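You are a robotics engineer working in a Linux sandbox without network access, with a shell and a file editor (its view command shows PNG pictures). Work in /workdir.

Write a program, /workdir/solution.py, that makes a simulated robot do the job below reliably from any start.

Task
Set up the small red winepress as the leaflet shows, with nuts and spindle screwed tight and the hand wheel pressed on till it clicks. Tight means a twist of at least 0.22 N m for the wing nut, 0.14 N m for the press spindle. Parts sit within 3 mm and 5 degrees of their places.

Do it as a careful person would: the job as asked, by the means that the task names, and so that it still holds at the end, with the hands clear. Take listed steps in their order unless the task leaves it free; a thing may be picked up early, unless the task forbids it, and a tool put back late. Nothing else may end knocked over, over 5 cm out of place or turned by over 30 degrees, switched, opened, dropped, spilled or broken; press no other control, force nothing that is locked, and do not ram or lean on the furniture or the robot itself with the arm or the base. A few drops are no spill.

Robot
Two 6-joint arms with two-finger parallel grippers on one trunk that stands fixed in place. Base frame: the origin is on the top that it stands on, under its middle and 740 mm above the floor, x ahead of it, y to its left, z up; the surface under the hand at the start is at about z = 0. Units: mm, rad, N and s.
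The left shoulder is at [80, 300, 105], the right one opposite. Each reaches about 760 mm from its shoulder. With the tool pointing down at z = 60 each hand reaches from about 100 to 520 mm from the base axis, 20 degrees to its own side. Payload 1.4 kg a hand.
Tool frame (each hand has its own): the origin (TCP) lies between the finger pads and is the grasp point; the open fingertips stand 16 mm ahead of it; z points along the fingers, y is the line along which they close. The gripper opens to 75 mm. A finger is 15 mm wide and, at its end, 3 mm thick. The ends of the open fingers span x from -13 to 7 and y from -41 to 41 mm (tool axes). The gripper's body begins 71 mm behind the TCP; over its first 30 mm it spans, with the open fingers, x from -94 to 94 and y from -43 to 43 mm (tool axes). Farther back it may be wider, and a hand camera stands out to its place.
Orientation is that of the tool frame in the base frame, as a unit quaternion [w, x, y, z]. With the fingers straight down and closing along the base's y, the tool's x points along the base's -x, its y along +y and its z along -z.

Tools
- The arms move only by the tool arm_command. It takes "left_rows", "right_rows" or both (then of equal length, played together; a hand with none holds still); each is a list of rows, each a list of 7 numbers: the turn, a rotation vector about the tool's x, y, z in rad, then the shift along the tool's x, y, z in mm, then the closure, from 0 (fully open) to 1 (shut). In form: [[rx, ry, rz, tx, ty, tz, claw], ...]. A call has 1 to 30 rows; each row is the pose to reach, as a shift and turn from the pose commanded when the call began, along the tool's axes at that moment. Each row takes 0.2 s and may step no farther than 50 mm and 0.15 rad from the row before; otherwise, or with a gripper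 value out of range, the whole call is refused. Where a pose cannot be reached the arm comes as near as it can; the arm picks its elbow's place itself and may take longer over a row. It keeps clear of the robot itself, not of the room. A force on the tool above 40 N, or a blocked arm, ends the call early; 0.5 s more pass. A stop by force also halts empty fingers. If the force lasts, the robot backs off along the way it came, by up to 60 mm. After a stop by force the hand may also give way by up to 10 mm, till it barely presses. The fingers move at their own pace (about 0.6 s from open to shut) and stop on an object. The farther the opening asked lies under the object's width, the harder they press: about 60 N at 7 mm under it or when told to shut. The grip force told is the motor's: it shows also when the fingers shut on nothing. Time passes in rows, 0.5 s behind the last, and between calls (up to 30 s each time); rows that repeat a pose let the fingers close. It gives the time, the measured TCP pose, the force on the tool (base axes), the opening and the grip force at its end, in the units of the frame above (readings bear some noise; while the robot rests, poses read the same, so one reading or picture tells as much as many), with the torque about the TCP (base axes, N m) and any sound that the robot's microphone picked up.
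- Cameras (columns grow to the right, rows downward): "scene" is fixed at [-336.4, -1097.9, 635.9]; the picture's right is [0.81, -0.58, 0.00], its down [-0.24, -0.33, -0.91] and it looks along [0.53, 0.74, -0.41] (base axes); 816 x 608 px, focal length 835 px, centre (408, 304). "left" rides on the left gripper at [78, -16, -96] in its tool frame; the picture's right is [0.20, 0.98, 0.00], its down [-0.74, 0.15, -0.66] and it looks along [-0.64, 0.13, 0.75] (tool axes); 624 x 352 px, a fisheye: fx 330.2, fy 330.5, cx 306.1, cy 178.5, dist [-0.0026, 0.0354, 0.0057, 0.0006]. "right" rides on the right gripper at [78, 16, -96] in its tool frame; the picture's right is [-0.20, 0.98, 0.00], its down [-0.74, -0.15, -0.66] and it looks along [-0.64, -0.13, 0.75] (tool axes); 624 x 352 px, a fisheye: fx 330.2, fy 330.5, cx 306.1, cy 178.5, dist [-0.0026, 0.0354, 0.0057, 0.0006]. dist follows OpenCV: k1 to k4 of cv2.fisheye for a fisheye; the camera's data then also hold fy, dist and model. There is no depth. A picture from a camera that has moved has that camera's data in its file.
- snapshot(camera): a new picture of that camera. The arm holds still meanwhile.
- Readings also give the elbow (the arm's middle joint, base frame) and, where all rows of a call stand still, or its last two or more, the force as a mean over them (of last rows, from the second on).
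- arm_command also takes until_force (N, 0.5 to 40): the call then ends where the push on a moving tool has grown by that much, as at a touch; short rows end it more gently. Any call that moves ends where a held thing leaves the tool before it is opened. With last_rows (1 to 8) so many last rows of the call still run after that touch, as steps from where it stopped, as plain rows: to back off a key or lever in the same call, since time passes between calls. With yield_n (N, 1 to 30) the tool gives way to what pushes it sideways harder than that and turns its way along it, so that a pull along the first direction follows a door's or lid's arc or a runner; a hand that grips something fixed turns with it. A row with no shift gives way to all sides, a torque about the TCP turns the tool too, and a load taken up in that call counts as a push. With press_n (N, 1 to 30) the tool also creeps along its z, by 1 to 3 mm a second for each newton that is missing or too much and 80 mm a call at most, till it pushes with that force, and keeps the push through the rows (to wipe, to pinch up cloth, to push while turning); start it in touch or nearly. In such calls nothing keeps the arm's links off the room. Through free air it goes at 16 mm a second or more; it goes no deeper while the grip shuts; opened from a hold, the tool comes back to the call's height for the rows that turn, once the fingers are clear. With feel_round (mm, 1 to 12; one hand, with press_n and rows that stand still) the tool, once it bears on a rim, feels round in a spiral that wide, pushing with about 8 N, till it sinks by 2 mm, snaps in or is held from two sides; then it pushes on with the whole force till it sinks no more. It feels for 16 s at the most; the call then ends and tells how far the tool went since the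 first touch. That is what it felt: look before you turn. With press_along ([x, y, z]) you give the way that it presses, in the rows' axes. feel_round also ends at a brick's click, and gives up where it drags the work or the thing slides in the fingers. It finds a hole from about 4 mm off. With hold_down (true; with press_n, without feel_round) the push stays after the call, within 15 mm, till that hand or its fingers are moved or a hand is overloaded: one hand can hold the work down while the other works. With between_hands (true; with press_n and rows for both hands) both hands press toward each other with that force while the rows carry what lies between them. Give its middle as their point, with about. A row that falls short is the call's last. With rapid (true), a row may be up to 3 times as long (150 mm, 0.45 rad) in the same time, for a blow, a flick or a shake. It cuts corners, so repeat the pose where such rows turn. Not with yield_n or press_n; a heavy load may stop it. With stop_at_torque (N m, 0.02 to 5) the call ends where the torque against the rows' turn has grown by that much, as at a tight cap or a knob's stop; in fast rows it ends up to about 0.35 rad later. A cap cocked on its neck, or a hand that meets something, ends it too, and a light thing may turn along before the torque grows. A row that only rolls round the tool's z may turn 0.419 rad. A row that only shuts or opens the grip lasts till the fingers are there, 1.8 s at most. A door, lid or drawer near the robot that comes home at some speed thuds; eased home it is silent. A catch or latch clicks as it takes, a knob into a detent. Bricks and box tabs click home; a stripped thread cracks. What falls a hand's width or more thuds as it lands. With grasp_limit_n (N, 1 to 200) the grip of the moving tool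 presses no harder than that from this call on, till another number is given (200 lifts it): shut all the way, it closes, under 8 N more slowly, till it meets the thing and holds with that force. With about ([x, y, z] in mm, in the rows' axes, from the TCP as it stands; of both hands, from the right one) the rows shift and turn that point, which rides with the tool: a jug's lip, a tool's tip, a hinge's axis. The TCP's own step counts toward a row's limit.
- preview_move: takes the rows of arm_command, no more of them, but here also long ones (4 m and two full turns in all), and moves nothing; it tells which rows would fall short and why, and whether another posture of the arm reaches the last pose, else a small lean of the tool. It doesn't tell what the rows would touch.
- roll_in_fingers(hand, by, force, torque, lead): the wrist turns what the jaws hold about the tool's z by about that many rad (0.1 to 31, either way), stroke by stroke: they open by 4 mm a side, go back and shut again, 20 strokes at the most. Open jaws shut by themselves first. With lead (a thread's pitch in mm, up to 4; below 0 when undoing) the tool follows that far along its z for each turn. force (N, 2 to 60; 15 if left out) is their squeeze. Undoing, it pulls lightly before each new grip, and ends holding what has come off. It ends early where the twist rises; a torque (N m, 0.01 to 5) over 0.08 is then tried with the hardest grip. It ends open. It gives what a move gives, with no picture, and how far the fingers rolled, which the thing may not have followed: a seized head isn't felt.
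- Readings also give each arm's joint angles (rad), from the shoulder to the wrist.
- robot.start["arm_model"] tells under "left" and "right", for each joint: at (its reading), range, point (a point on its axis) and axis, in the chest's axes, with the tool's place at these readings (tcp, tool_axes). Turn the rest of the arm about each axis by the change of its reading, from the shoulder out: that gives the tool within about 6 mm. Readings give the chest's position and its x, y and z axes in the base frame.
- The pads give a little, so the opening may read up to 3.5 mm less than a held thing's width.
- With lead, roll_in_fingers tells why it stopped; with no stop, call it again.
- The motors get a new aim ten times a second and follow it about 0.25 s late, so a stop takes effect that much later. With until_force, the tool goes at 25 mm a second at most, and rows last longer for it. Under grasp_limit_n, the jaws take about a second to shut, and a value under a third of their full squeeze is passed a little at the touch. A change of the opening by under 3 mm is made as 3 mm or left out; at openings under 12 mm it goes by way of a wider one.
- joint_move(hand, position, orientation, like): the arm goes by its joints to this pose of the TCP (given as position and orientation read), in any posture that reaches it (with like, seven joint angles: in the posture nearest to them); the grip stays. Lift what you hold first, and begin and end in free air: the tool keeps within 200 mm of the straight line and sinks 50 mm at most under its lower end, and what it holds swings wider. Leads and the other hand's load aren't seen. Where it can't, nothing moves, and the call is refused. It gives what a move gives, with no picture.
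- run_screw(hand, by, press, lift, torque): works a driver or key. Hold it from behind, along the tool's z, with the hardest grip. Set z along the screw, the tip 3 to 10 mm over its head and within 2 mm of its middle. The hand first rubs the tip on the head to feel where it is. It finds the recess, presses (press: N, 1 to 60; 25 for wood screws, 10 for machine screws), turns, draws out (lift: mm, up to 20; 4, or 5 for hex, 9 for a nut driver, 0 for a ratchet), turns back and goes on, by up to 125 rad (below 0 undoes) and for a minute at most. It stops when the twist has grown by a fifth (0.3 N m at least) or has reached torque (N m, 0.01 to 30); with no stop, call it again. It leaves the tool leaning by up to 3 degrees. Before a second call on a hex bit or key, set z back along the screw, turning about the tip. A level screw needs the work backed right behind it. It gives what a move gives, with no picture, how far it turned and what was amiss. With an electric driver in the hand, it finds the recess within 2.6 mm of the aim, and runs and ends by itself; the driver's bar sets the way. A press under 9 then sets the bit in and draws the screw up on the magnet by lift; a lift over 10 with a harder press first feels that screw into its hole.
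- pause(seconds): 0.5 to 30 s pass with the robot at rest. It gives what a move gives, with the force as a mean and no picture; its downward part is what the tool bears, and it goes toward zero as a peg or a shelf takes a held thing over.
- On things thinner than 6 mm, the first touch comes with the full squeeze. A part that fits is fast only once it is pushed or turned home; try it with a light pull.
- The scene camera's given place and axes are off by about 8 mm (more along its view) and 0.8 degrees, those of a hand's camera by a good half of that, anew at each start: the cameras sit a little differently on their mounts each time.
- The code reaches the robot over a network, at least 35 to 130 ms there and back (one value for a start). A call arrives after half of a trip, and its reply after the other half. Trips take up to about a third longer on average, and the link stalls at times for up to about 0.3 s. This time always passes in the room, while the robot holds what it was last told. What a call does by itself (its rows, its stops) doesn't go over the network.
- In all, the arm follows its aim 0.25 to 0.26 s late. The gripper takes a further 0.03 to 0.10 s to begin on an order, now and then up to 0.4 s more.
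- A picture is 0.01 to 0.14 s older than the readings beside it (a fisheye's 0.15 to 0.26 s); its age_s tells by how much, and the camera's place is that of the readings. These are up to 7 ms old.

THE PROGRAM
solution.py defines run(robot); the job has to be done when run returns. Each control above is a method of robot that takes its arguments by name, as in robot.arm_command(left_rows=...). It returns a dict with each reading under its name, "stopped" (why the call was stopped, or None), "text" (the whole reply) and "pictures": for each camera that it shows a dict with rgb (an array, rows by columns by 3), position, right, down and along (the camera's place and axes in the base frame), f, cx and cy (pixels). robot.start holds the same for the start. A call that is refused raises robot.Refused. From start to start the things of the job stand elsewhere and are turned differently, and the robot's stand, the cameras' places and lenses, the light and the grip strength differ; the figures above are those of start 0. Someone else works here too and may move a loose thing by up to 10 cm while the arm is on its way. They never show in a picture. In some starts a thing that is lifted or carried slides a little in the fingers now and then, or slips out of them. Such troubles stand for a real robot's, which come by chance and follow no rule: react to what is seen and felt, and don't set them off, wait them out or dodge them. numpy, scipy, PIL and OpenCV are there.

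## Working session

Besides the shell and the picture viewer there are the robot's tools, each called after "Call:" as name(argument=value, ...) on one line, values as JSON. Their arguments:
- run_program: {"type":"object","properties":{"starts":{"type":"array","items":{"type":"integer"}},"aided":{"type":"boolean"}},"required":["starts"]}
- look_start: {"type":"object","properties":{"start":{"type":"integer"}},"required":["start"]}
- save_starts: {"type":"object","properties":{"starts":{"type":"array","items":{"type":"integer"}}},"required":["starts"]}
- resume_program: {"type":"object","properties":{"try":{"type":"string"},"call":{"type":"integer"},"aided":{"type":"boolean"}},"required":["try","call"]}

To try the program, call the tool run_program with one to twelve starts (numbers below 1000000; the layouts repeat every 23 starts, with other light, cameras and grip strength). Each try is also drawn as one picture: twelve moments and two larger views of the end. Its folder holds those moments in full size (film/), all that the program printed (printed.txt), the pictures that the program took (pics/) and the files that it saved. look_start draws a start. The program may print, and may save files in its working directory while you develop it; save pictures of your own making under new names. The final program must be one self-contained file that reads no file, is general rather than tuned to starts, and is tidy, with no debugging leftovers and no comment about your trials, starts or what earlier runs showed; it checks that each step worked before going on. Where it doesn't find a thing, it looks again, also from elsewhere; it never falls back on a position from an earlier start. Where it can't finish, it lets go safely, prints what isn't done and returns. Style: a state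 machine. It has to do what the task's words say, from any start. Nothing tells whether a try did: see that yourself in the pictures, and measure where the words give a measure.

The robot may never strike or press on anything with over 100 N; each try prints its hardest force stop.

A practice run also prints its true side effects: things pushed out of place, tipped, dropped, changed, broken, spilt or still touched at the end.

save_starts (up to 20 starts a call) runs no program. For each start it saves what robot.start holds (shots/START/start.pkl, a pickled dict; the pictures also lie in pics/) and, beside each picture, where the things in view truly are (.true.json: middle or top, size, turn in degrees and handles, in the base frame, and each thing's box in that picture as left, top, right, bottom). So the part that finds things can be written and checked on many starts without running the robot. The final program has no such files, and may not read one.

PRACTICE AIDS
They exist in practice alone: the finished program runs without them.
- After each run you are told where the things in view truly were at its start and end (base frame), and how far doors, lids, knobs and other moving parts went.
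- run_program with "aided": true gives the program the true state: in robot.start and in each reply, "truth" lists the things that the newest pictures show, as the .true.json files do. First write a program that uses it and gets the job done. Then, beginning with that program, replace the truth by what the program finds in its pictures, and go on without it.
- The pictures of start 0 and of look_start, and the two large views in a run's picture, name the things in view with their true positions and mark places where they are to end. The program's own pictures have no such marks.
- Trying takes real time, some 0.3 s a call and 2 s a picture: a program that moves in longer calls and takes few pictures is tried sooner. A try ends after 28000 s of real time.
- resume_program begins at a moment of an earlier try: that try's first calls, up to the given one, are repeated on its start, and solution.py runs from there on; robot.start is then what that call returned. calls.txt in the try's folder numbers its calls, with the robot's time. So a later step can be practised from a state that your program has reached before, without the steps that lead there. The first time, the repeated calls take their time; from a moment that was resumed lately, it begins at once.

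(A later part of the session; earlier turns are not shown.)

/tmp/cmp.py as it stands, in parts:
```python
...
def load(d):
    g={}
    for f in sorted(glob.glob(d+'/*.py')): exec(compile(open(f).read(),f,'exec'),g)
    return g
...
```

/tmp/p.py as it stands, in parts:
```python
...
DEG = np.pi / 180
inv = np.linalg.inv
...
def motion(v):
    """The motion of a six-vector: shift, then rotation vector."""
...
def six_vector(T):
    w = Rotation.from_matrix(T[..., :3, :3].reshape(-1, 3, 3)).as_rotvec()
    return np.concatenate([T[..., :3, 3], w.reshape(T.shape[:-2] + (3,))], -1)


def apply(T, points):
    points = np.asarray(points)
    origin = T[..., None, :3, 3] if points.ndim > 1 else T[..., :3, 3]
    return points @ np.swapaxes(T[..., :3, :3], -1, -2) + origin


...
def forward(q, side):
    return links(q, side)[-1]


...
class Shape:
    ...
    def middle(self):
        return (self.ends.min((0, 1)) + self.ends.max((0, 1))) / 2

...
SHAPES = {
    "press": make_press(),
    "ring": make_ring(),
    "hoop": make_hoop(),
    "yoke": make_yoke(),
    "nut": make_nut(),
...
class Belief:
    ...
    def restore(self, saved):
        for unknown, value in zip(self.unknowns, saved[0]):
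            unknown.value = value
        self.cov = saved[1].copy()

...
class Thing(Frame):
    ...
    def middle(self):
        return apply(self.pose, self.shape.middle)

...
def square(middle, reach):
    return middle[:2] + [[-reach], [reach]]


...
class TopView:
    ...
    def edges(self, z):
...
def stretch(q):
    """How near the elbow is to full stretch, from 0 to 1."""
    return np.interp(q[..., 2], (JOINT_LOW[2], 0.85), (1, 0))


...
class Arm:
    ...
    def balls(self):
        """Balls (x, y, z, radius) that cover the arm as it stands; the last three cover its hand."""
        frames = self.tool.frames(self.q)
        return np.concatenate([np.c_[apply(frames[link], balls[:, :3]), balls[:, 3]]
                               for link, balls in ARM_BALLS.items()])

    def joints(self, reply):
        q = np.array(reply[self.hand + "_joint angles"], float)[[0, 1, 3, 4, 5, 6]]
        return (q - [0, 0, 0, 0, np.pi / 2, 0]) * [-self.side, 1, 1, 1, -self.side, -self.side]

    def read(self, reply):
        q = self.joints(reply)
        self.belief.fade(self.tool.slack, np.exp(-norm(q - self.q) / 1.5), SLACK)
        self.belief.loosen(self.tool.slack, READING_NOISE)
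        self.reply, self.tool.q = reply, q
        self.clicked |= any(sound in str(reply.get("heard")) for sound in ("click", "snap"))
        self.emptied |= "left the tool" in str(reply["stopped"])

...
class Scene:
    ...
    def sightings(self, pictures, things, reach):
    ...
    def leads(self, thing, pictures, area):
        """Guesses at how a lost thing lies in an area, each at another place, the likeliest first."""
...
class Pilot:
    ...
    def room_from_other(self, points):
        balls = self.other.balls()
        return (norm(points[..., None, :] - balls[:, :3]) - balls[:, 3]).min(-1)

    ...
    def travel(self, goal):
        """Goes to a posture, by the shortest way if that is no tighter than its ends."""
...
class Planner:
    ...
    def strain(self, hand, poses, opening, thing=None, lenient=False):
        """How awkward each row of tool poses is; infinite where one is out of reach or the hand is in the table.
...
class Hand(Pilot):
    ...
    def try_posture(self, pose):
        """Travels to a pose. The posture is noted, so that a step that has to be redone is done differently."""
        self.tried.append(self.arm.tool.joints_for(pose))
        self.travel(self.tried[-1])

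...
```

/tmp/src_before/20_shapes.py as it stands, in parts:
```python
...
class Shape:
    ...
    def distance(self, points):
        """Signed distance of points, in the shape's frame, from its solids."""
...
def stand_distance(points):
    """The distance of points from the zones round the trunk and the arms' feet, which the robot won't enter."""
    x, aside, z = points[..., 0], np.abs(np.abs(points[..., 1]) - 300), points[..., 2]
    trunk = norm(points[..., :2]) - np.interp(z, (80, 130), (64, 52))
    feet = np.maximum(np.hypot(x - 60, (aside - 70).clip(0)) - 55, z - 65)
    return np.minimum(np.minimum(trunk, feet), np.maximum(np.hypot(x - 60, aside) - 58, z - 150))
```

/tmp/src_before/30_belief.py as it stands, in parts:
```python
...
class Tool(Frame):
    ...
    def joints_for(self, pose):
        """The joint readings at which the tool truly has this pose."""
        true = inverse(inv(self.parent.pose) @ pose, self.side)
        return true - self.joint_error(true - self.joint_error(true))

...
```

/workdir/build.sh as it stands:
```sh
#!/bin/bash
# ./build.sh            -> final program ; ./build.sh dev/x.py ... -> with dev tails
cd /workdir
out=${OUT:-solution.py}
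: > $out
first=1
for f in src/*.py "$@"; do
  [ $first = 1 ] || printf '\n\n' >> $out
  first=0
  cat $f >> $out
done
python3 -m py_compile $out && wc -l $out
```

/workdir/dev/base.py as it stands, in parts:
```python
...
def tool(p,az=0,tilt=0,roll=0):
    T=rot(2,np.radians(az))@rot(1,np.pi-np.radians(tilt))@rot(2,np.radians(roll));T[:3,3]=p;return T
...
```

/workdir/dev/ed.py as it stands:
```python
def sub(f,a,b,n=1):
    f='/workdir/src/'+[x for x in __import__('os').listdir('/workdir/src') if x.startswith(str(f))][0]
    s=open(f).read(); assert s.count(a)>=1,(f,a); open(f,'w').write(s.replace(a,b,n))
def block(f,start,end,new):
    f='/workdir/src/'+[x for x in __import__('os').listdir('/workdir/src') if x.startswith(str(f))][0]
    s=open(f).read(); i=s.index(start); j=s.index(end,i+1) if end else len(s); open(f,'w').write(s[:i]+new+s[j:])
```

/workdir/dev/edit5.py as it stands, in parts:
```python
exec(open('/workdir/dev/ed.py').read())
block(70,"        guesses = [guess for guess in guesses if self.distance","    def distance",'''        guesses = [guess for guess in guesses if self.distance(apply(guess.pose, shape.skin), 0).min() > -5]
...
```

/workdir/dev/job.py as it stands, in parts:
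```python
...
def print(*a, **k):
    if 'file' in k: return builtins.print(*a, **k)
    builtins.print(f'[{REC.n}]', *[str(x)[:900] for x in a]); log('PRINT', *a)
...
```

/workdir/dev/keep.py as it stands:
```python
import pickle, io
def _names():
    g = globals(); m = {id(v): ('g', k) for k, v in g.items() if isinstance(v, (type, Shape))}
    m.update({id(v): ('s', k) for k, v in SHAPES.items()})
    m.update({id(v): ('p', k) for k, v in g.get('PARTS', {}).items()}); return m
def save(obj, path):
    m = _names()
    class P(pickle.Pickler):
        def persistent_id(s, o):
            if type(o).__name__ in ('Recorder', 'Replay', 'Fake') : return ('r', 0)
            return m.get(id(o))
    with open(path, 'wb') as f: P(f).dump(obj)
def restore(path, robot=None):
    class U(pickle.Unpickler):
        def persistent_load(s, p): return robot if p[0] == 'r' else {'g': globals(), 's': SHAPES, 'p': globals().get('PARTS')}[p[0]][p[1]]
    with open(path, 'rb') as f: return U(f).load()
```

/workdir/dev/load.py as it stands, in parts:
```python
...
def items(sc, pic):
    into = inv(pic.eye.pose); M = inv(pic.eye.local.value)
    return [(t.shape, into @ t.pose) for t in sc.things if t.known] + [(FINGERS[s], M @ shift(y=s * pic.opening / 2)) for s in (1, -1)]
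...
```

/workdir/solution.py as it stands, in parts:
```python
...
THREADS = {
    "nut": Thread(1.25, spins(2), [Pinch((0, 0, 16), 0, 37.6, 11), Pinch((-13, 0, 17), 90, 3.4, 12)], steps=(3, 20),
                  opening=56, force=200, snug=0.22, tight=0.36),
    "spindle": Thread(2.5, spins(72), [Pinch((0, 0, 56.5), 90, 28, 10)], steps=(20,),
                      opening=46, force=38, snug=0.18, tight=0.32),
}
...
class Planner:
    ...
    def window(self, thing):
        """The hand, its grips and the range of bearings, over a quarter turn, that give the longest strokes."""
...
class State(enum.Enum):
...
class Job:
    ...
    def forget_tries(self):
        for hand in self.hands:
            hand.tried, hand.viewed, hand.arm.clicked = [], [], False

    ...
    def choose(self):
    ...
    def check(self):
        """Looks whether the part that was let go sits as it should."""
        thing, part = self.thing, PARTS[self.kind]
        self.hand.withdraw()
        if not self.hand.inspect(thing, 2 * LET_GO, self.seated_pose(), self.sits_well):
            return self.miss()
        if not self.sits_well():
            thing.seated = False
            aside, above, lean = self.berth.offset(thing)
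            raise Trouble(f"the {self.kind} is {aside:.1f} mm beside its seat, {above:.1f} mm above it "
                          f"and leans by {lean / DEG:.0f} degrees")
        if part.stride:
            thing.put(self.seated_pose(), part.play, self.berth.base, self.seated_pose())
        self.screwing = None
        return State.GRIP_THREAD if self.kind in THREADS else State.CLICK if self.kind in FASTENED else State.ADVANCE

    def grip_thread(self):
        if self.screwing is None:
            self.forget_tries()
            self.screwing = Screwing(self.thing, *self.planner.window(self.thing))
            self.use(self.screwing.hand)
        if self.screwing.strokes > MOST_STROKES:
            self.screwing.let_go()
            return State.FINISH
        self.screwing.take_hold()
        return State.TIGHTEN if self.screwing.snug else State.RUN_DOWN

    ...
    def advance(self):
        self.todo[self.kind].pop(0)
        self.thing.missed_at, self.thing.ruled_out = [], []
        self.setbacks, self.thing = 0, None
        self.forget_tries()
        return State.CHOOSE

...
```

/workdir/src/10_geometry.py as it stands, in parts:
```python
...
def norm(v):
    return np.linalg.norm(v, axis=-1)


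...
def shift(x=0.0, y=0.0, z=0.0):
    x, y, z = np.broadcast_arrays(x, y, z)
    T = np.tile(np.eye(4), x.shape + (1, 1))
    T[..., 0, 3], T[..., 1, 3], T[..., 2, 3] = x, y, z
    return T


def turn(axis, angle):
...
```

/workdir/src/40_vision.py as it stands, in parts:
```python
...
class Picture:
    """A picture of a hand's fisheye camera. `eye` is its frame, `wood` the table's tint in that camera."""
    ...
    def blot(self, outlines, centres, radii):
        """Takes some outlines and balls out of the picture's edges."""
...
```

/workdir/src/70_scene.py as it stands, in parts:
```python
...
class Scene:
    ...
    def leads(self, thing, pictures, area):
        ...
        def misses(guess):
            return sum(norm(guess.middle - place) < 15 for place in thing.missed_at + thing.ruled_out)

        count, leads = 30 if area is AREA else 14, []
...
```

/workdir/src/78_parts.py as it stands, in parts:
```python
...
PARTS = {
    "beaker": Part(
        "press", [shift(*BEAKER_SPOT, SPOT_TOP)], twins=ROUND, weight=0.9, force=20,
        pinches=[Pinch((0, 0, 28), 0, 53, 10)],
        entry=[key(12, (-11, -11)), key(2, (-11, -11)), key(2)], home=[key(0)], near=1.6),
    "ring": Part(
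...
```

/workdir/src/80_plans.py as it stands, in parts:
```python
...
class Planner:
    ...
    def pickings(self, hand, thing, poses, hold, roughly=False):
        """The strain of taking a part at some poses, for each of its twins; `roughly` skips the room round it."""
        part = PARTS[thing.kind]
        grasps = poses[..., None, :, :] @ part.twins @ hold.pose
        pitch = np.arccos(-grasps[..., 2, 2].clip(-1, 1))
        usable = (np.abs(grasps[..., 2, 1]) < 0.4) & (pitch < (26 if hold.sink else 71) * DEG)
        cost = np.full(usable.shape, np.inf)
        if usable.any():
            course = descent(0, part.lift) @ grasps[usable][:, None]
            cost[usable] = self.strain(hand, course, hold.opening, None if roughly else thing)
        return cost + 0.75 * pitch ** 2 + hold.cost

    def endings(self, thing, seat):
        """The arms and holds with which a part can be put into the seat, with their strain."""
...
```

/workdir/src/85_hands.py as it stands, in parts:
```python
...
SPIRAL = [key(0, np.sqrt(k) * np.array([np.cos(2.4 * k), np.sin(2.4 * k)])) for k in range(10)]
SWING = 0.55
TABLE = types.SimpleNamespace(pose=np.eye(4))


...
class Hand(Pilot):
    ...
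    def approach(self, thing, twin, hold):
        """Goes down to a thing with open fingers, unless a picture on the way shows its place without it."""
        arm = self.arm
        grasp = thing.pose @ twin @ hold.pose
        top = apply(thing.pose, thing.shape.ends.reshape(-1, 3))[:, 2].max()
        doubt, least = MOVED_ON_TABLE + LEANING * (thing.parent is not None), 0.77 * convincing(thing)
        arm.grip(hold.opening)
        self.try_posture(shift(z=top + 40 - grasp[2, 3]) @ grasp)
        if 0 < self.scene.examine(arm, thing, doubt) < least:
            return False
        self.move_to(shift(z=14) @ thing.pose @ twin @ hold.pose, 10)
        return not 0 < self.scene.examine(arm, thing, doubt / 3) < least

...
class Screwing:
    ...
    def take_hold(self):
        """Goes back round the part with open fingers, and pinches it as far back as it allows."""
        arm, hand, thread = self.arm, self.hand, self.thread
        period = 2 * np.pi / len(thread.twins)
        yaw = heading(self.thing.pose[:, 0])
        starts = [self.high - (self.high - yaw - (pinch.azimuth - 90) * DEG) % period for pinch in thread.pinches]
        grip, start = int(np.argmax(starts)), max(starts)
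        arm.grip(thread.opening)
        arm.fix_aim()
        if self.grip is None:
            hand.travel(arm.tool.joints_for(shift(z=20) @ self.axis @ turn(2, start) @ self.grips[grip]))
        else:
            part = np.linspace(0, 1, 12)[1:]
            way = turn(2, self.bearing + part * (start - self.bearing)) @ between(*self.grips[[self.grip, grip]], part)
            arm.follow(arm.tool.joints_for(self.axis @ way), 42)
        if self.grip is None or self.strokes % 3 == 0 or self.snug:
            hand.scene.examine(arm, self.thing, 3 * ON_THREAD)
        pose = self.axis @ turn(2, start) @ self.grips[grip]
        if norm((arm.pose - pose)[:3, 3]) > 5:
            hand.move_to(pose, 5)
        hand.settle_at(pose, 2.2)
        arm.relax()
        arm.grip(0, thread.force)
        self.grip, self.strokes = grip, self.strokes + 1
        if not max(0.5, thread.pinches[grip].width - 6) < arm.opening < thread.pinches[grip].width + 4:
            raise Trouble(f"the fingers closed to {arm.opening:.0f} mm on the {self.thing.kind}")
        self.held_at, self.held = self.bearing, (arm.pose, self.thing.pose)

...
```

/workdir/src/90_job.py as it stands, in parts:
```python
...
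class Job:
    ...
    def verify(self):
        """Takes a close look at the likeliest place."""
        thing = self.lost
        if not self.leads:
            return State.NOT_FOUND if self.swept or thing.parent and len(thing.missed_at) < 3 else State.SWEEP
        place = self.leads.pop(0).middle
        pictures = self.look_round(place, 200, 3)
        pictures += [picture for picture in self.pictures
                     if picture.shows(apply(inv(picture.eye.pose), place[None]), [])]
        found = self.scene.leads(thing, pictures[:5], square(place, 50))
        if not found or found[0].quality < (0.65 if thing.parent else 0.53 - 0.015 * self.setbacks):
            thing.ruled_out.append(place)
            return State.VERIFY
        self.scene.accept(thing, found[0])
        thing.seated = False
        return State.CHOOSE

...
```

View /tmp/a.png

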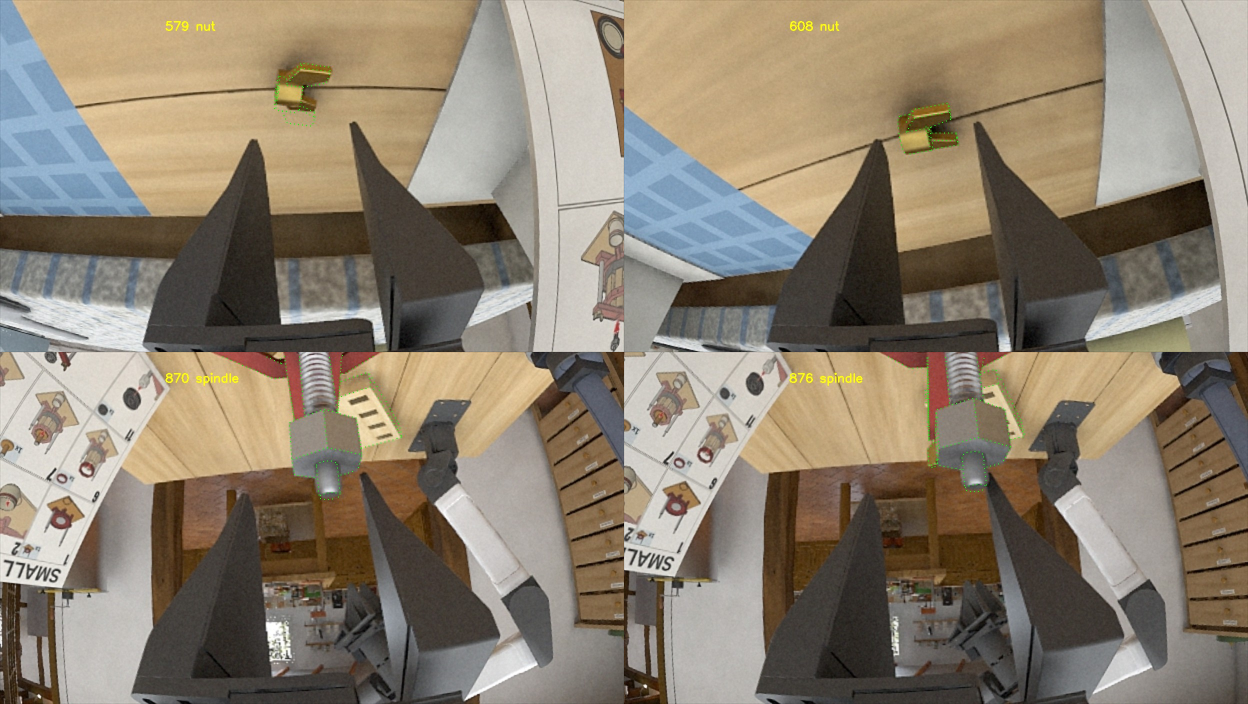

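```bash
cd /workdir; export OMP_NUM_THREADS=1 OPENBLAS_NUM_THREADS=1; cat > dev/blk.py <<'EOF'
exec(open('/workdir/dev/load.py').read())
run,ck,a,last,hand=sys.argv[1],sys.argv[2],int(sys.argv[3]),int(sys.argv[4]),sys.argv[5]
job,state,n0,_=restore(f'/workdir/runs/{run}/ck/{ck}.pkl')
H=[h for h in job.hands if h.arm.hand==hand][0]; arm=H.arm
P=forward(arm.aim,arm.side)
f=open(f'/workdir/runs/{run}/log.pkl','rb');i=-1
while i<last:
    n,k,r=pickle.load(f);i+=1
    if i<=n0 or n=='snapshot' or isinstance(r,str):continue
    for x in job.scene.arms: x.tool.q=x.joints(r)
    q=arm.q
    if n=='arm_command' and hand+'_rows' in k:
        rows=np.array(k[hand+'_rows']); Ps=P@motion(np.c_[rows[:,3:6],rows[:,:3]]); P=Ps[-1]
        from scipy.optimize import least_squares
        qa=least_squares(lambda x:six_vector(inv(P)@forward(x,arm.side))*[1,1,1,200,200,200],q).x
        b=arm.balls(); d=H.room_from_other(b[:,:3])-b[:,3]
        if i>=a: print(i,len(rows),'aim-q deg',(qa-q)/DEG,'q',q,'other %.0f ball %d/%d'%(d.min(),d.argmin(),len(d)),'stand %.0f'%(stand_distance(b[3:,:3])-b[3:,3]).min(),'things %.0f'%(job.scene.distance(b[:,:3],200)-b[:,3]).min(),str(r['stopped'])[-60:-40] if r['stopped'] else '')
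        if r['stopped']: P=forward(q,arm.side)
    elif n=='joint_move' and k['hand']==hand:
        w,x,y,z=k['orientation'];P=np.eye(4);P[:3,:3]=Rotation.from_quat([x,y,z,w]).as_matrix();P[:3,3]=k['position']
EOF
python3 dev/blk.py 037_start162 0681 688 699 right | cut -c1-200; python3 dev/blk.py 037_start164 0569 570 580 right | cut -c1-200;  python3 dev/blk.py 037_start164 0867 868 896 right | cut -c1-200; grep -n "ARM_BALLS\|LINK_BALLS\|HAND_BALLS\|def stand_distance" -A3 src/20_shapes.py | head -50
```

```text
688 8 aim-q deg [ 0.    0.79  0.26 -0.44 -0.72  0.31] q [ 0.59  0.18  2.16  0.89 -0.31  1.  ] other 329 ball 13/16 stand 68 things -32 
689 12 aim-q deg [-0.24  0.61  0.36 -0.55  0.43  0.24] q [ 0.59  0.19  2.16  0.87 -0.31  0.99] other 328 ball 13/16 stand 71 things -34 
690 2 aim-q deg [-0.24  0.61  0.31 -0.78  0.37  0.24] q [ 0.59  0.19  2.16  0.87 -0.31  0.99] other 328 ball 13/16 stand 70 things -34 
691 7 aim-q deg [-0.12 -0.86 -0.57  0.69 -0.39 -0.14] q [ 0.59  0.16  2.13  0.93 -0.3   0.99] other 329 ball 13/16 stand 71 things -20 
693 18 aim-q deg [-0.02  0.48 -0.54 -0.7   0.41  0.11] q [1.09 0.19 1.4  0.39 0.25 0.25] other 194 ball 14/16 stand 102 things 16 
694 17 aim-q deg [-0.52 -1.49  0.28 -1.22 -0.4   0.7 ] q [ 1.31  0.77  1.32 -0.85  0.53 -0.08] other 44 ball 14/16 stand 47 things -30  arm was blocked; th
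695 6 aim-q deg [ 0.29 -1.19 -0.81  0.19  0.65 -0.55] q [ 1.35  0.74  1.28 -0.78  0.56 -0.09] other 28 ball 14/16 stand 39 things -6  arm was blocked; th
696 5 aim-q deg [ 0.21 -1.48 -0.68  0.2   0.37 -0.36] q [ 1.36  0.73  1.28 -0.76  0.57 -0.09] other 26 ball 14/16 stand 38 things -3  arm was blocked; th
697 5 aim-q deg [ 0.26 -1.39 -0.27 -0.41  0.26 -0.42] q [ 1.36  0.72  1.27 -0.74  0.58 -0.1 ] other 24 ball 13/16 stand 38 things 0  arm was blocked; th
699 29 aim-q deg [-0.19  0.63  0.25 -0.28 -0.46  0.35] q [ 0.81  0.46  1.7   0.9  -0.37  1.45] other 222 ball 15/16 stand 84 things 10 
570 2 aim-q deg [-0.    0.21 -0.42  0.13 -0.44 -0.11] q [ 0.58 -0.14  1.46  1.51  0.37  1.09] other 349 ball 15/16 stand 103 things -3 
571 16 aim-q deg [-0.12  0.97 -0.22  0.17 -0.79 -0.67] q [-0.19  0.83  0.64  1.37 -0.05 -0.21] other 481 ball 0/16 stand 63 things 23 
572 15 aim-q deg [ 0.17 -1.35 -0.14  3.18  0.09  0.2 ] q [-0.18  1.07  0.5   1.3  -0.08 -0.41] other 481 ball 0/16 stand 91 things -17 
573 15 aim-q deg [ -0.79  -0.35 -12.25  11.68  -0.63  -0.98] q [-0.18  1.06  0.59  1.2  -0.08 -0.41] other 481 ball 0/16 stand 90 things -33  after the stop); th
574 24 aim-q deg [ -0.38  -1.68 -10.93  10.8   -0.52  -0.85] q [-0.19  1.08  0.57  1.21 -0.08 -0.41] other 481 ball 0/16 stand 91 things -36  arm was blocked; th
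575 28 aim-q deg [-0.14  1.39 -8.53  8.36 -0.11 -0.11] q [-0.18  1.03  0.53  1.25 -0.08 -0.41] other 481 ball 0/16 stand 87 things -2 
577 2 aim-q deg [-0.02  1.51 -9.05  8.59 -0.11 -0.22] q [-0.18  1.03  0.54  1.24 -0.08 -0.41] other 481 ball 0/16 stand 87 things -3 
578 21 aim-q deg [-0.22 -1.12  0.26 -0.42 -0.65 -0.49] q [-0.19  0.85  0.86  1.1  -0.11 -0.41] other 481 ball 0/16 stand 65 things 1 
580 18 aim-q deg [-0.16  0.65 -0.2  -0.05  0.46  0.45] q [-0.19  0.92  0.88  1.03 -0.02 -0.03] other 481 ball 0/16 stand 74 things -35 
868 2 aim-q deg [-0.17  0.27 -0.57  0.52 -0.31 -0.12] q [ 0.8  -0.43  1.67  0.87  0.2   0.12] other 347 ball 14/16 stand 87 things 2 
869 19 aim-q deg [-0.13  0.45 -0.06  2.81 -0.17 -0.17] q [ 0.49  0.04  1.25  1.48 -0.6  -1.16] other 373 ball 14/16 stand 105 things -35 
871 11 aim-q deg [-0.15  1.32  1.47  2.92  1.03  0.25] q [ 0.49 -0.04  1.35  1.37 -0.6  -1.15] other 371 ball 14/16 stand 105 things -38 
872 7 aim-q deg [ 0.14  0.48 -0.55  0.7   0.58  0.3 ] q [ 0.57  0.03  1.14  1.47 -0.57 -1.06] other 350 ball 14/16 stand 105 things -7 
874 2 aim-q deg [ 0.02  0.48 -0.55  0.7   0.58  0.3 ] q [ 0.57  0.03  1.14  1.47 -0.57 -1.06] other 349 ball 14/16 stand 105 things -7 
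875 8 aim-q deg [-0.66  0.67  0.4   2.86 -0.49 -1.13] q [ 0.49  0.07  1.22  1.47 -0.61 -1.21] other 374 ball 14/16 stand 105 things -33 
877 11 aim-q deg [ 0.06  0.77  2.09  3.68  1.86 -0.13] q [ 0.47 -0.01  1.32  1.43 -0.63 -1.23] other 374 ball 14/16 stand 105 things -37 
878 7 aim-q deg [ 0.33  0.3  -0.45  2.3   0.61  0.55] q [ 0.56  0.04  1.13  1.47 -0.6  -1.14] other 351 ball 14/16 stand 105 things -6 
880 2 aim-q deg [ 0.33  0.3  -0.33  2.3   0.49  0.55] q [ 0.56  0.04  1.13  1.47 -0.6  -1.14] other 352 ball 14/16 stand 105 things -5 
881 8 aim-q deg [-0.31  0.56  0.38  2.74  0.48 -0.48] q [ 0.48  0.07  1.22  1.48 -0.61 -1.21] other 375 ball 14/16 stand 105 things -32 
883 11 aim-q deg [-0.16  1.13  1.65  3.93  1.38 -0.43] q [ 0.48 -0.02  1.33  1.4  -0.62 -1.21] other 373 ball 14/16 stand 105 things -37 
884 7 aim-q deg [ 0.25  0.61 -0.61  2.11  0.71  0.24] q [ 0.55  0.02  1.15  1.48 -0.6  -1.13] other 354 ball 14/16 stand 105 things -4 
886 2 aim-q deg [ 0.25  0.61 -0.61  2.11  0.71  0.24] q [ 0.55  0.02  1.15  1.48 -0.6  -1.13] other 354 ball 14/16 stand 105 things -4 
887 8 aim-q deg [-0.23  0.59  0.56  2.86  0.37 -0.37] q [ 0.48  0.07  1.21  1.47 -0.62 -1.23] other 375 ball 14/16 stand 105 things -31 
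889 11 aim-q deg [-0.17  0.72  2.29  4.05  1.66 -0.13] q [ 0.48 -0.    1.31  1.42 -0.63 -1.23] other 372 ball 14/16 stand 105 things -38 
890 7 aim-q deg [ 0.19 -0.04  0.43  2.42  0.35  0.37] q [ 0.55  0.07  1.08  1.47 -0.61 -1.16] other 357 ball 14/16 stand 105 things 2 
892 2 aim-q deg [ 0.19 -0.04  0.43  2.42  0.35  0.37] q [ 0.55  0.07  1.08  1.47 -0.61 -1.16] other 357 ball 14/16 stand 105 things 2 
893 9 aim-q deg [-0.25 -0.74  0.42  2.35  0.8   0.48] q [ 0.49  0.03  1.25  1.48 -0.59 -1.13] other 372 ball 14/16 stand 105 things -35 
895 11 aim-q deg [ 0.05 -0.83  0.63 -0.69  0.62  0.4 ] q [ 0.48 -0.01  1.38  1.43 -0.59 -1.13] other 374 ball 14/16 stand 105 things -48 
896 2 aim-q deg [ 0.04  0.14 -0.25  0.22  0.16  0.28] q [ 0.48 -0.01  1.38  1.43 -0.59 -1.13] other 373 ball 14/16 stand 105 things -48 
253:HAND_BALLS = np.array([(x, y, -80, 17) for x in (-76, -44, -12) for y in (-30, 0, 30)]
254-                      + [(-44, 0, z, 38) for z in (-110, -140, -170)] + [(20, 0, -118, 14), (50, 0, -108, 14)])
255-CAMERA_BALL = np.array([82, -16, -101, 23])
256:LINK_BALLS = {1: np.array([(0, 0, z, 48) for z in (130, 200, 264)]),
257-              2: np.array([(-30, 0, 25, 48)] + [(-60, 0, z, 36) for z in (70, 115, 160, 205)]),
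258-              3: np.array([(0, 0, 0, 48), (-30, 0, 40, 42), (-58, 0, 74, 42)])}
259:ARM_BALLS = {0: np.array([(0, 0, 30, 60), (20, 0, 105, 58)]), **LINK_BALLS,
260-             6: np.array([(0, 0, -20, 60), (-44, 0, -90, 75), (70, 0, -100, 40)])}
261-UPPER_ARM = Shape().tube(0, 57, -40, 280)
262-
--
264:def stand_distance(points):
265-    """The distance of points from the zones round the trunk and the arms' feet, which the robot won't enter."""
266-    x, aside, z = points[..., 0], np.abs(np.abs(points[..., 1]) - 300), points[..., 2]
267-    trunk = norm(points[..., :2]) - np.interp(z, (80, 130), (64, 52))
```

```bash
cd /workdir; cut -c1-130 runs/029_start162/printed.txt | head -30; grep -l "blocked\|held back" runs/02[1-9]*/printed.txt runs/01[89]*/printed.txt | while read f; do echo $f $(grep -c "blocked" $f) $(grep -c "held back" $f); done
```

```text
CHECK: the beaker is 2.1 mm beside its seat, -0.1 mm above it and leans by 0 degrees
SEARCH: the right arm stopped short: stopped in row 8 (right hand): the arm was blocked; the commanded pose is now the measured on
SEARCH: the right arm stopped short: stopped in row 7 (right hand): the arm was blocked (hand on something outside); the commanded
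SEARCH: the right arm is held back
SEARCH: the right arm is held back
SEARCH: the right arm is held back
SEARCH: the right arm is held back
SEARCH: the right arm is held back
SEARCH: the right arm is held back
Not done: nut, spindle, wheel.
runs/021_start10/printed.txt 0 3
runs/021_start15/printed.txt 0 2
runs/021_start5/printed.txt 0 1
runs/021_start8/printed.txt 0 2
runs/025_start105/printed.txt 0 5
runs/025_start107/printed.txt 0 1
runs/025_start109/printed.txt 0 1
runs/025_start111/printed.txt 0 1
runs/025_start112/printed.txt 2 0
runs/025_start114/printed.txt 0 3
runs/026_start119/printed.txt 0 1
runs/028_start158/printed.txt 0 1
runs/029_start161/printed.txt 0 1
runs/029_start162/printed.txt 2 6
runs/029_start164/printed.txt 1 3
runs/018_start21/printed.txt 0 2
runs/018_start3/printed.txt 0 2
runs/018_start5/printed.txt 0 10
runs/018_start7/printed.txt 0 2
runs/019_start10/printed.txt 0 15
runs/019_start12/printed.txt 0 1
runs/019_start2/printed.txt 2 0
```

```bash
cd /workdir; export OMP_NUM_THREADS=1 OPENBLAS_NUM_THREADS=1; cat > dev/vr.py <<'EOF'
exec(open('/workdir/dev/load.py').read())
print({k:round(v.radius) for k,v in SHAPES.items()})
import inspect as _i
def pics(sc,tuples):
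    out=[]
    for rgb,pose,local,opening,wood,focal,centre,lens in tuples:
        eye=types.SimpleNamespace(pose=pose,local=types.SimpleNamespace(value=local))
        data=dict(rgb=rgb,f=focal[0],fy=focal[1],cx=centre[0],cy=centre[1],dist=lens)
        p=Picture(data,eye,opening,wood)
        known=[t for t in sc.things if t.known]; into=inv(pose)
        outl=[s.edges for s in sc.sightings([p],known,1) if s.edges.count]
        p.blot(outl,np.zeros((0,3)),np.zeros(0))
        p.screens=[(apply(into,t.middle),t.shape.radius,apply(into@t.pose,t.shape.triangles)) for t in known]
        out.append(p)
    return out
for f in sys.argv[1:]:
    sc,k,(area,),tuples,truths=restore('/workdir/runs/'+f+'.pkl'); th=sc.things[k]; P=pics(sc,tuples); mid=area.mean(0)
    for reach in (50,max(50,th.shape.radius+25)):
        t0=time.process_time(); L=sc.leads(th,P,square(mid,reach))
        print(f,th.kind,round(reach),'cpu %.0f'%(time.process_time()-t0),' | '.join(f'q{g.quality:.2f} {g.middle.round()}' for g in L[:3]))
EOF
grep -n "class Picture" -A32 src/40_vision.py | head -50; grep -n "def blot" -A14 src/40_vision.py; python3 dev/vr.py 037_start160/ld/0270 037_start160/ld/0280 037_start160/ld/0345 037_start160/ld/0381 037_start160/ld/0453 037_start160/ld/0551 037_start160/ld/0658 | cut -c1-200
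```

```text
60:class Picture:
61-    """A picture of a hand's fisheye camera. `eye` is its frame, `wood` the table's tint in that camera."""
62-
63-    def __init__(self, data, eye, opening, wood):
64-        self.rgb, self.eye, self.opening, self.wood = data["rgb"], eye, opening, wood
65-        self.focal = np.array([data["f"], data["fy"]])
66-        self.centre = np.array([data["cx"], data["cy"]])
67-        self.lens = np.r_[np.asarray(data["dist"], float)[::-1], 1]
68-        self.size = np.array(self.rgb.shape[1::-1])
69-        self.gx, self.gy, self.noise = colour_gradients(self.rgb)
70-        self.unblotted, self.screens = np.ones(self.noise.shape, np.float32), []
71-        self.place_gripper()
72-
73-    def place_gripper(self):
74-        self.gripper = apply(inv(self.eye.local.value), gripper_triangles(self.opening))
75-
76-    def project(self, points):
77-        r = np.hypot(points[..., 0], points[..., 1]) + 1e-9
78-        angle = np.arctan2(r, points[..., 2])
79-        scale = angle * np.polyval(self.lens, angle ** 2) / r
80-        return points[..., :2] * scale[..., None] * self.focal + self.centre
81-
82-    def rays(self, uv):
83-        xy = (uv - self.centre) / self.focal
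84-        angle = r = norm(xy)[..., None] + 1e-9
85-        for _ in range(8):
86-            angle = r / np.polyval(self.lens, angle ** 2)
87-        return np.concatenate([xy / r * np.sin(angle), np.cos(angle)], -1)
88-
89-    def inside(self, uv, border=3):
90-        return ((uv > border) & (uv < self.size - 1 - border)).all(-1)
91-
92-    def shows(self, points, screens):
104:    def blot(self, outlines, centres, radii):
105-        """Takes some outlines and balls out of the picture's edges."""
106-        for edges in outlines:
107-            along = edges.across[:, ::-1] * [2.5, -2.5]
108-            dashes = np.int32(8 * np.stack([edges.uv - along, edges.uv + along], 1))
109-            cv2.polylines(self.unblotted, dashes, False, 0, 4, shift=3)
110-        for (u, v), size in zip(self.project(centres), self.focal[0] * cone(centres, radii)):
111-            cv2.circle(self.unblotted, (int(u), int(v)), int(size), 0, -1)
112-        self.gx, self.gy = self.gx * self.unblotted[..., None], self.gy * self.unblotted[..., None]
113-
114-    def tints_at(self, points):
115-        return tints(sample(self.rgb, self.project(points)[None])[0]) if len(points) else np.zeros((0, 3))
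116-
117-    def against_wood(self, tint):
118-        """A tint less the wood's, free of the camera's colour cast and saturation."""
{'press': 181, 'ring': 62, 'hoop': 63, 'yoke': 106, 'nut': 22, 'spindle': 39, 'wheel': 29, 'stave': 47, 'beaker': 34, 'parcel': 31, 'plunger': 49, 'block': 42, 'rack': 102, 'leaflet': 270}
037_start160/ld/0270 rack 50 cpu 3 q0.26 [288. 251.  48.]
037_start160/ld/0270 rack 127 cpu 3 q0.77 [292. 256.  48.] | q0.47 [293. 213.  48.] | q0.46 [290. 298.  48.]
037_start160/ld/0280 rack 50 cpu 3 q0.41 [292. 256.  48.]
037_start160/ld/0280 rack 127 cpu 2 q0.72 [291. 256.  48.] | q0.42 [289. 298.  48.]
037_start160/ld/0345 rack 50 cpu 2 
037_start160/ld/0345 rack 127 cpu 2 q0.57 [291. 255.  48.] | q0.34 [289. 300.  48.]
037_start160/ld/0381 rack 50 cpu 3 
037_start160/ld/0381 rack 127 cpu 3 q0.75 [291. 256.  48.] | q0.31 [295. 170.  48.]
037_start160/ld/0453 rack 50 cpu 2 
037_start160/ld/0453 rack 127 cpu 2 q0.28 [289. 299.  48.] | q0.50 [291. 256.  48.] | q0.33 [293. 213.  48.]
037_start160/ld/0551 rack 50 cpu 2 
037_start160/ld/0551 rack 127 cpu 2 q0.39 [289. 298.  48.] | q0.40 [293. 213.  48.] | q0.58 [291. 256.  48.]
037_start160/ld/0658 rack 50 cpu 2 q0.42 [293. 212.  48.] | q0.65 [291. 255.  48.]
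037_start160/ld/0658 rack 127 cpu 3 q0.28 [290. 286.  48.] | q0.42 [293. 212.  48.] | q0.65 [291. 255.  48.]
```

```bash
cd /workdir; cp -r src v/src_037; python3 - <<'EOF'
exec(open('/workdir/dev/ed.py').read())
sub(90,"""pictures[:5], square(place, 50))""","""pictures[:5], square(place, max(50, thing.shape.radius + 20)))""")
sub(70,"""            return sum(norm(guess.middle - place) < 15 for place in thing.missed_at + thing.ruled_out)
""","""            places = thing.missed_at + thing.ruled_out if thing.kind in PARTS else []
            return sum(norm(guess.middle - place) < 15 for place in places)
""")
sub(80,"""            cost[usable] = self.strain(hand, course, hold.opening, None if roughly else thing)
""","""            cost[usable] = self.strain(hand, course, hold.opening, None if roughly else thing)
            if not roughly:
                cost[usable] += 2 * stretch(hand.arm.tool.joints_for(shift(z=HOVER) @ grasps[usable])) ** 2
""")
sub(85,"""SWING = 0.55
""","""SWING = 0.55
HOVER = 40
""")
sub(85,"shift(z=top + 40 - grasp[2, 3])","shift(z=top + HOVER - grasp[2, 3])")
sub(85,"""            hand.travel(arm.tool.joints_for(shift(z=20) @ self.axis @ turn(2, start) @ self.grips[grip]))
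""","""            hand.try_posture(shift(z=20) @ self.axis @ turn(2, start) @ self.grips[grip])
""")
EOF
grep -n "def joints_for" -B2 -A32 src/30_belief.py; grep -n "def inverse\|def solve\|def joint_room" -A28 src/10_geometry.py | head -70; cat src/78_parts.py | sed -n 95,183p
```

```text
109-        return self.parent.pose @ forward(q + self.joint_error(q), self.side)
110-
111:    def joints_for(self, pose):
112-        """The joint readings at which the tool truly has this pose."""
113-        true = inverse(inv(self.parent.pose) @ pose, self.side)
114-        return true - self.joint_error(true - self.joint_error(true))
115-
116-    @property
117-    def pose(self):
118-        return self.pose_at(self.q)
119-
120-    def jacobian(self):
121-        columns = jacobian(self.frames(self.q), np.zeros(3)).T
122-        G = self.parent.jacobian()
123-        G[:, self.errors.at] = np.c_[columns, columns * gravity_torque(self.q)]
124-        G[:, self.slack.at] = columns
125-        return G
126-
127-
128-class Thing(Frame):
129-    """A part, lying on the table, seated on another part or held by a tool."""
130-
131-    def __init__(self, belief, kind):
132-        super().__init__(belief, None, belief.add(np.eye(4), np.zeros(6)))
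133-        self.kind, self.shape = kind, SHAPES[kind]
134-        self.found = self.seated = False
135-        self.missed_at, self.ruled_out = [], []
136-
137-    @property
138-    def known(self):
139-        return self.found and getattr(self.parent, "known", True)
140-
141-    @property
142-    def root(self):
143-        """The thing at the bottom of the pile that this one is in."""
137:def inverse(T, side):
138-    """Joint angles for a tool pose; out of reach, they break the elbow's limit."""
139-    R = T[..., :3, :3]
140-    wrist = T[..., :3, 3] - R @ TCP_OFFSET - [60, 300 * side, 105]
141-    q1 = heading(wrist)
142-    A = turn(2, -q1)[..., :3, :3] @ R
143-    q5 = -np.arcsin(np.clip(A[..., 1, 2], -1, 1))
144-    q6 = np.arctan2(A[..., 1, 0], A[..., 1, 1])
145-    pitch = np.arctan2(A[..., 0, 2], A[..., 2, 2])
146-    r = norm(wrist[..., :2]) - 20 - 74 * np.sin(pitch)
147-    z = wrist[..., 2] - 74 * np.cos(pitch)
148-    upper, fore = 264.0, np.hypot(245, 60)
149-    bend = np.arccos(np.clip((r * r + z * z - upper ** 2 - fore ** 2) / (2 * upper * fore), -1, 1))
150-    q2 = np.arctan2(r, z) - np.arctan2(fore * np.sin(bend), upper + fore * np.cos(bend))
151-    q3 = bend + np.arctan2(60, 245)
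152-    return np.stack([q1, q2, q3, wrap(pitch - q2 - q3), q5, q6], -1)
153-
154-
155:def joint_room(q):
156-    return np.minimum(q - JOINT_LOW, JOINT_HIGH - q).min(-1)
157-
158-
159-def jacobian(frames, point):
160-    """Rows per joint: the speed of a point on the tool, and the rate of turning."""
161-    axes = np.stack([frames[j][..., :3, JOINT_AXIS[j]] for j in range(6)], -2)
162-    levers = np.stack([point - frames[j][..., :3, 3] for j in range(6)], -2)
163-    return np.concatenate([np.cross(axes, levers), axes], -1)
164-
165-
166-def gravity_torque(q):
167-    frames, torque = links(q, 0), np.zeros(np.shape(q))
168-    for link, centre, mass in LINK_MASSES:
169-        rise = jacobian(frames, apply(frames[link], centre))[..., :link + 1, 2]
170-        torque[..., :link + 1] -= 9.81e-3 * mass * rise
171-    return torque

    def __init__(self, base, seat, turned):
        self.base, self.seat, self.turned = base, seat, turned

    frame = property(lambda self: self.base.pose @ self.seat)

    def pose(self, keys):
        return self.frame @ motion(keys[..., :6]) @ self.turned

    def place(self, thing):
        """A thing's pose as a key."""
        return np.r_[six_vector(inv(self.frame) @ thing.pose @ inv(self.turned)), 0]

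    def offset(self, thing):
        """How far a thing is beside its seat and above it (mm), and how far it leans (rad)."""
        T = inv(self.frame) @ thing.pose
        return norm(T[:2, 3]), T[2, 3], angle_between(T[:3, 2], UP)

    def on_axis(self, thing):
        """The pose of a thing that stands straight over its seat, at the height and turn that it has."""
        T = inv(self.frame) @ thing.pose
        return self.frame @ shift(z=T[2, 3]) @ turn(2, heading(T[:, 0]))


ROUND = spins(24)
STUD_RIM = STUD_TOP - SHOULDER_Z
PLUNGER_SEAT = PLATE_TOP + PARCEL_HEIGHT + 1
SPINDLE_SEAT = PLUNGER_SEAT + PLUNGER_HEIGHT - SHOULDER_Z
SPINDLE_RIM = YOKE_HEIGHT - SPINDLE_SEAT
PARTS = {
    "beaker": Part(
        "press", [shift(*BEAKER_SPOT, SPOT_TOP)], twins=ROUND, weight=0.9, force=20,
        pinches=[Pinch((0, 0, 28), 0, 53, 10)],
        entry=[key(12, (-11, -11)), key(2, (-11, -11)), key(2)], home=[key(0)], near=1.6),
    "ring": Part(
        "press", [shift(z=TRAY_FLOOR)], twins=spins(8), weight=3.7,
        pinches=[Pinch((47.3, 0, 15), azimuth, 18.6, 10) for azimuth in (0, 180)],
        entry=[key(16), key(7)], stride=0.8, home=[*feel(4, 3, 2), key(-1, down=1.5)]),
    "parcel": Part(
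        "press", [shift(z=PLATE_TOP)], twins=either_way_up("parcel", ROUND), turns=ROUND, weight=0.7, force=4,
        pinches=[Pinch((0, 0, 23), 0, 58, 10), Pinch((0, 0, 28), 0, 58, 11, margin=12, cost=2)],
        entry=[key(26), key(4)], home=[key(0)], near=1.9),
    "stave": Part(
        "ring", spins(8) @ shift(x=SLOT_RADIUS), twins=either_way_up("stave", spins(2)), turns=spins(2), weight=0.17,
        pinches=[Pinch((0, 0, 78), 0, 12, 8), Pinch((0, 0, 78), 90, 26, 11), Pinch((0, 0, 78), 90, 26, 14.5, cost=2)],
        spare=[Pinch((0, 0, 45), 0, 12, 8, cost=1), Pinch((0, 0, 45), 90, 26, 13.5, cost=1)], lift=28,
        entry=[key(33), key(25.5)], catch=feel(RING_HEIGHT, 6, down=2), caught=17, stride=1.6,
        home=[key(3, down=1.5)], deep=15, lean=0.015),
    "hoop": Part(
        "ring", [shift(z=STAVE_LENGTH - HOOP_SKIRT)], twins=spins(8), weight=2.2,
        pinches=[Pinch((50.4, 0, 14.5), azimuth, 15, 11) for azimuth in (0, 180)],
        entry=[key(24), key(16.5)], catch=feel(HOOP_SKIRT, 4, 2, 1), caught=11.5, stride=0.8,
        home=[key(6)], deep=9.5, play=1.2, near=2.7),
    "plunger": Part(
        "press", [shift(z=PLUNGER_SEAT)], twins=ROUND, weight=1.0,
        pinches=[Pinch((0, 0, 57), 0, 27.8, 10)],
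        entry=[key(63), key(30), key(5)], home=[key(0.5)], deep=3, near=1.9, overshoot=1.1),
    "yoke": Part(
        "press", [shift(z=SHOULDER_Z) @ turn(2, np.pi / 2)], twins=spins(2), weight=3.9,
        pinches=[Pinch((x, 0, 9), 90, 27.8, 11, cost=6 * (abs(x) > 50)) for x in (0, -35, 35, -70, 70)],
        spare=[Pinch((x, -9, 7), 90, 14, 12, tilt=90, cost=abs(x) / 20) for x in (0, -35, 35, -70, 70)],
        askew=[inv(resting("yoke", 0)) @ resting("yoke", -35)],
        entry=[key(34), key(29.5)], catch=feel(STUD_RIM, 6, 1), caught=22.5, stride=0.8,
        home=[key(0, down=2)], deep=10),
    "nut": Part(
        "press", shift(y=np.array([-POST_Y, POST_Y]), z=SHOULDER_Z + YOKE_HEIGHT), twins=spins(2), turns=ROUND,
        weight=0.2, pitch=115,
        pinches=[Pinch((0, 0, 15), 0, 37.6, 12, margin=24), Pinch((0, 0, 15), 0, 37.6, 17.5, sink=4, cost=4)],
        spare=[Pinch((0, 0, 10.9), azimuth, 18, 12, tilt=90, leeway=7, margin=20) for azimuth in (90, -90)],
        entry=[key(21), key(15)], catch=feel(STUD_RIM - YOKE_HEIGHT, 4, 4), caught=10.4, stride=0.8,
        home=[key(7, twist=-15, down=1.5)], deep=10.4),
    "spindle": Part(
        "yoke", [shift(z=SPINDLE_SEAT)], twins=spins(6), turns=ROUND, weight=1.3, pitch=115,
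        pinches=[Pinch((0, 0, 56.5), 0, 29, 10)],
        spare=[Pinch((0, 0, 8), 0, 13.5, 13), Pinch((0, 0, 28), 0, 13.5, 12)],
        entry=[key(SPINDLE_RIM + 9), key(SPINDLE_RIM + 3.5)], catch=feel(SPINDLE_RIM, 5, 4), caught=SPINDLE_RIM - 1.4,
        stride=0.8, home=[key(SPINDLE_RIM - 6, twist=-15, down=1.5)], deep=SPINDLE_RIM - 0.3),
    "wheel": Part(
        "spindle", [shift(z=HEX_TOP)], twins=ROUND, weight=0.7,
        pinches=[Pinch((0, 0, 8), 0, 58, 12)],
        entry=[key(22), key(16.5)], catch=feel(PEG_TOP - HEX_TOP - 1, 5, 4), caught=11, stride=0.8,
        home=[key(2, down=3)], deep=11),
}
THREADS = {
    "nut": Thread(1.25, spins(2), [Pinch((0, 0, 16), 0, 37.6, 11), Pinch((-13, 0, 17), 90, 3.4, 12)], steps=(3, 20),
                  opening=56, force=200, snug=0.22, tight=0.36),
    "spindle": Thread(2.5, spins(72), [Pinch((0, 0, 56.5), 90, 28, 10)], steps=(20,),
                      opening=46, force=38, snug=0.18, tight=0.32),
}
```

```bash
cd /workdir; export OMP_NUM_THREADS=1 OPENBLAS_NUM_THREADS=1; diff -r v/src_037 src | grep -c '^[<>]'; python3 - <<'EOF'
exec(open('/workdir/dev/ed.py').read())
sub(90,"""        self.screwing = None
        return State.GRIP_THREAD if""","""        if self.kind in THREADS and self.screwing is None:
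            self.forget_tries()
        self.screwing = None
        return State.GRIP_THREAD if""")
sub(90,"""        if self.screwing is None:
            self.forget_tries()
            self.screwing = Screwing""","""        if self.screwing is None:
            self.screwing = Screwing""")
sub(90,"self.setbacks, self.thing = 0, None","self.setbacks, self.thing, self.screwing = 0, None, None")
EOF
diff -r v/src_037 src; ./build.sh; awk 'length>120' solution.py | wc -l
cat > dev/pl2.py <<'EOF'
exec(open('/workdir/dev/load.py').read())
for f in sys.argv[1:]:
    job,state,n0,_=restore(f'/workdir/runs/{f}.pkl')
    for h in job.hands: h.viewed=getattr(h,'viewed',[])
    t0=time.process_time()
    if state is State.CHOOSE:
        s=job.choose(); p=job.plan
        if s is State.FETCH:
            g=p.thing.pose@p.twin@p.hold.pose
            print(f,job.kind,p.hand.arm.hand,'cost %.1f w %s pitch %.0f spot %s q3 %.2f hover %.2f cpu %.0f'%(p.cost,p.hold.width,p.hold.pitch/DEG,p.spot is not None,p.hand.arm.tool.joints_for(g)[2],p.hand.arm.tool.joints_for(shift(z=40)@g)[2],time.process_time()-t0))
    elif state is State.GRIP_THREAD:
        for k in range(4):
            hand,grips,low,high=job.planner.window(job.thing); q=hand.arm.tool.joints_for(shift(z=20)@shift(*job.thing.pose[:3,3])@turn(2,high)@grips[0])
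            print(f,job.kind,hand.arm.hand,'%.0f %.0f'%(low/DEG,high/DEG),q); hand.tried.append(q)
EOF
python3 dev/pl2.py 037_start164/ck/0569 037_start164/ck/0867 037_start164/ck/0408 037_start162/ck/0555 037_start162/ck/0681
```

```text
12
diff -r v/src_037/70_scene.py src/70_scene.py
270c270,271
<             return sum(norm(guess.middle - place) < 15 for place in thing.missed_at + thing.ruled_out)
---
>             places = thing.missed_at + thing.ruled_out if thing.kind in PARTS else []
>             return sum(norm(guess.middle - place) < 15 for place in places)
diff -r v/src_037/80_plans.py src/80_plans.py
84a85,86
>             if not roughly:
>                 cost[usable] += 2 * stretch(hand.arm.tool.joints_for(shift(z=HOVER) @ grasps[usable])) ** 2
diff -r v/src_037/85_hands.py src/85_hands.py
15a16
> HOVER = 40
96c97
<         self.try_posture(shift(z=top + 40 - grasp[2, 3]) @ grasp)
---
>         self.try_posture(shift(z=top + HOVER - grasp[2, 3]) @ grasp)
278c279
<             hand.travel(arm.tool.joints_for(shift(z=20) @ self.axis @ turn(2, start) @ self.grips[grip]))
---
>             hand.try_posture(shift(z=20) @ self.axis @ turn(2, start) @ self.grips[grip])
diff -r v/src_037/90_job.py src/90_job.py
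141c141
<         found = self.scene.leads(thing, pictures[:5], square(place, 50))
---
>         found = self.scene.leads(thing, pictures[:5], square(place, max(50, thing.shape.radius + 20)))
217a218,219
>         if self.kind in THREADS and self.screwing is None:
>             self.forget_tries()
223d224
<             self.forget_tries()
259c260
<         self.setbacks, self.thing = 0, None
---
>         self.setbacks, self.thing, self.screwing = 0, None, None
3069 solution.py
0
037_start164/ck/0569 nut right cost 0.6 w 18 pitch -165 spot True q3 1.01 hover 0.83 cpu 8
037_start164/ck/0867 spindle right -21 99 [ 0.48  0.07  1.2   1.58 -0.61 -1.24]
037_start164/ck/0867 spindle right -21 99 [ 0.43  0.04  1.26  1.55 -0.7  -1.28]
037_start164/ck/0867 spindle right -21 99 [ 0.33 -0.01  1.38  1.5  -0.89 -1.36]
037_start164/ck/0867 spindle right -21 99 [ 0.29 -0.02  1.44  1.48 -0.98 -1.41]
037_start164/ck/0408 nut right -37 83 [ 0.28 -0.1   1.45  1.53 -0.43 -1.18]
037_start164/ck/0408 nut right -37 83 [ 0.16 -0.16  1.54  1.49 -0.62 -1.28]
037_start164/ck/0408 nut right -37 83 [ 0.03 -0.19  1.62  1.48 -0.81 -1.41]
037_start164/ck/0408 nut right -37 73 [ 0.3  -0.14  1.49  1.46 -0.39 -0.98]
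037_start162/ck/0555 nut right cost 1.1 w 37.6 pitch 125 spot True q3 1.02 hover 0.88 cpu 7
037_start162/ck/0681 nut right cost 8.7 w 37.6 pitch 100 spot False q3 2.15 hover 2.06 cpu 7
```

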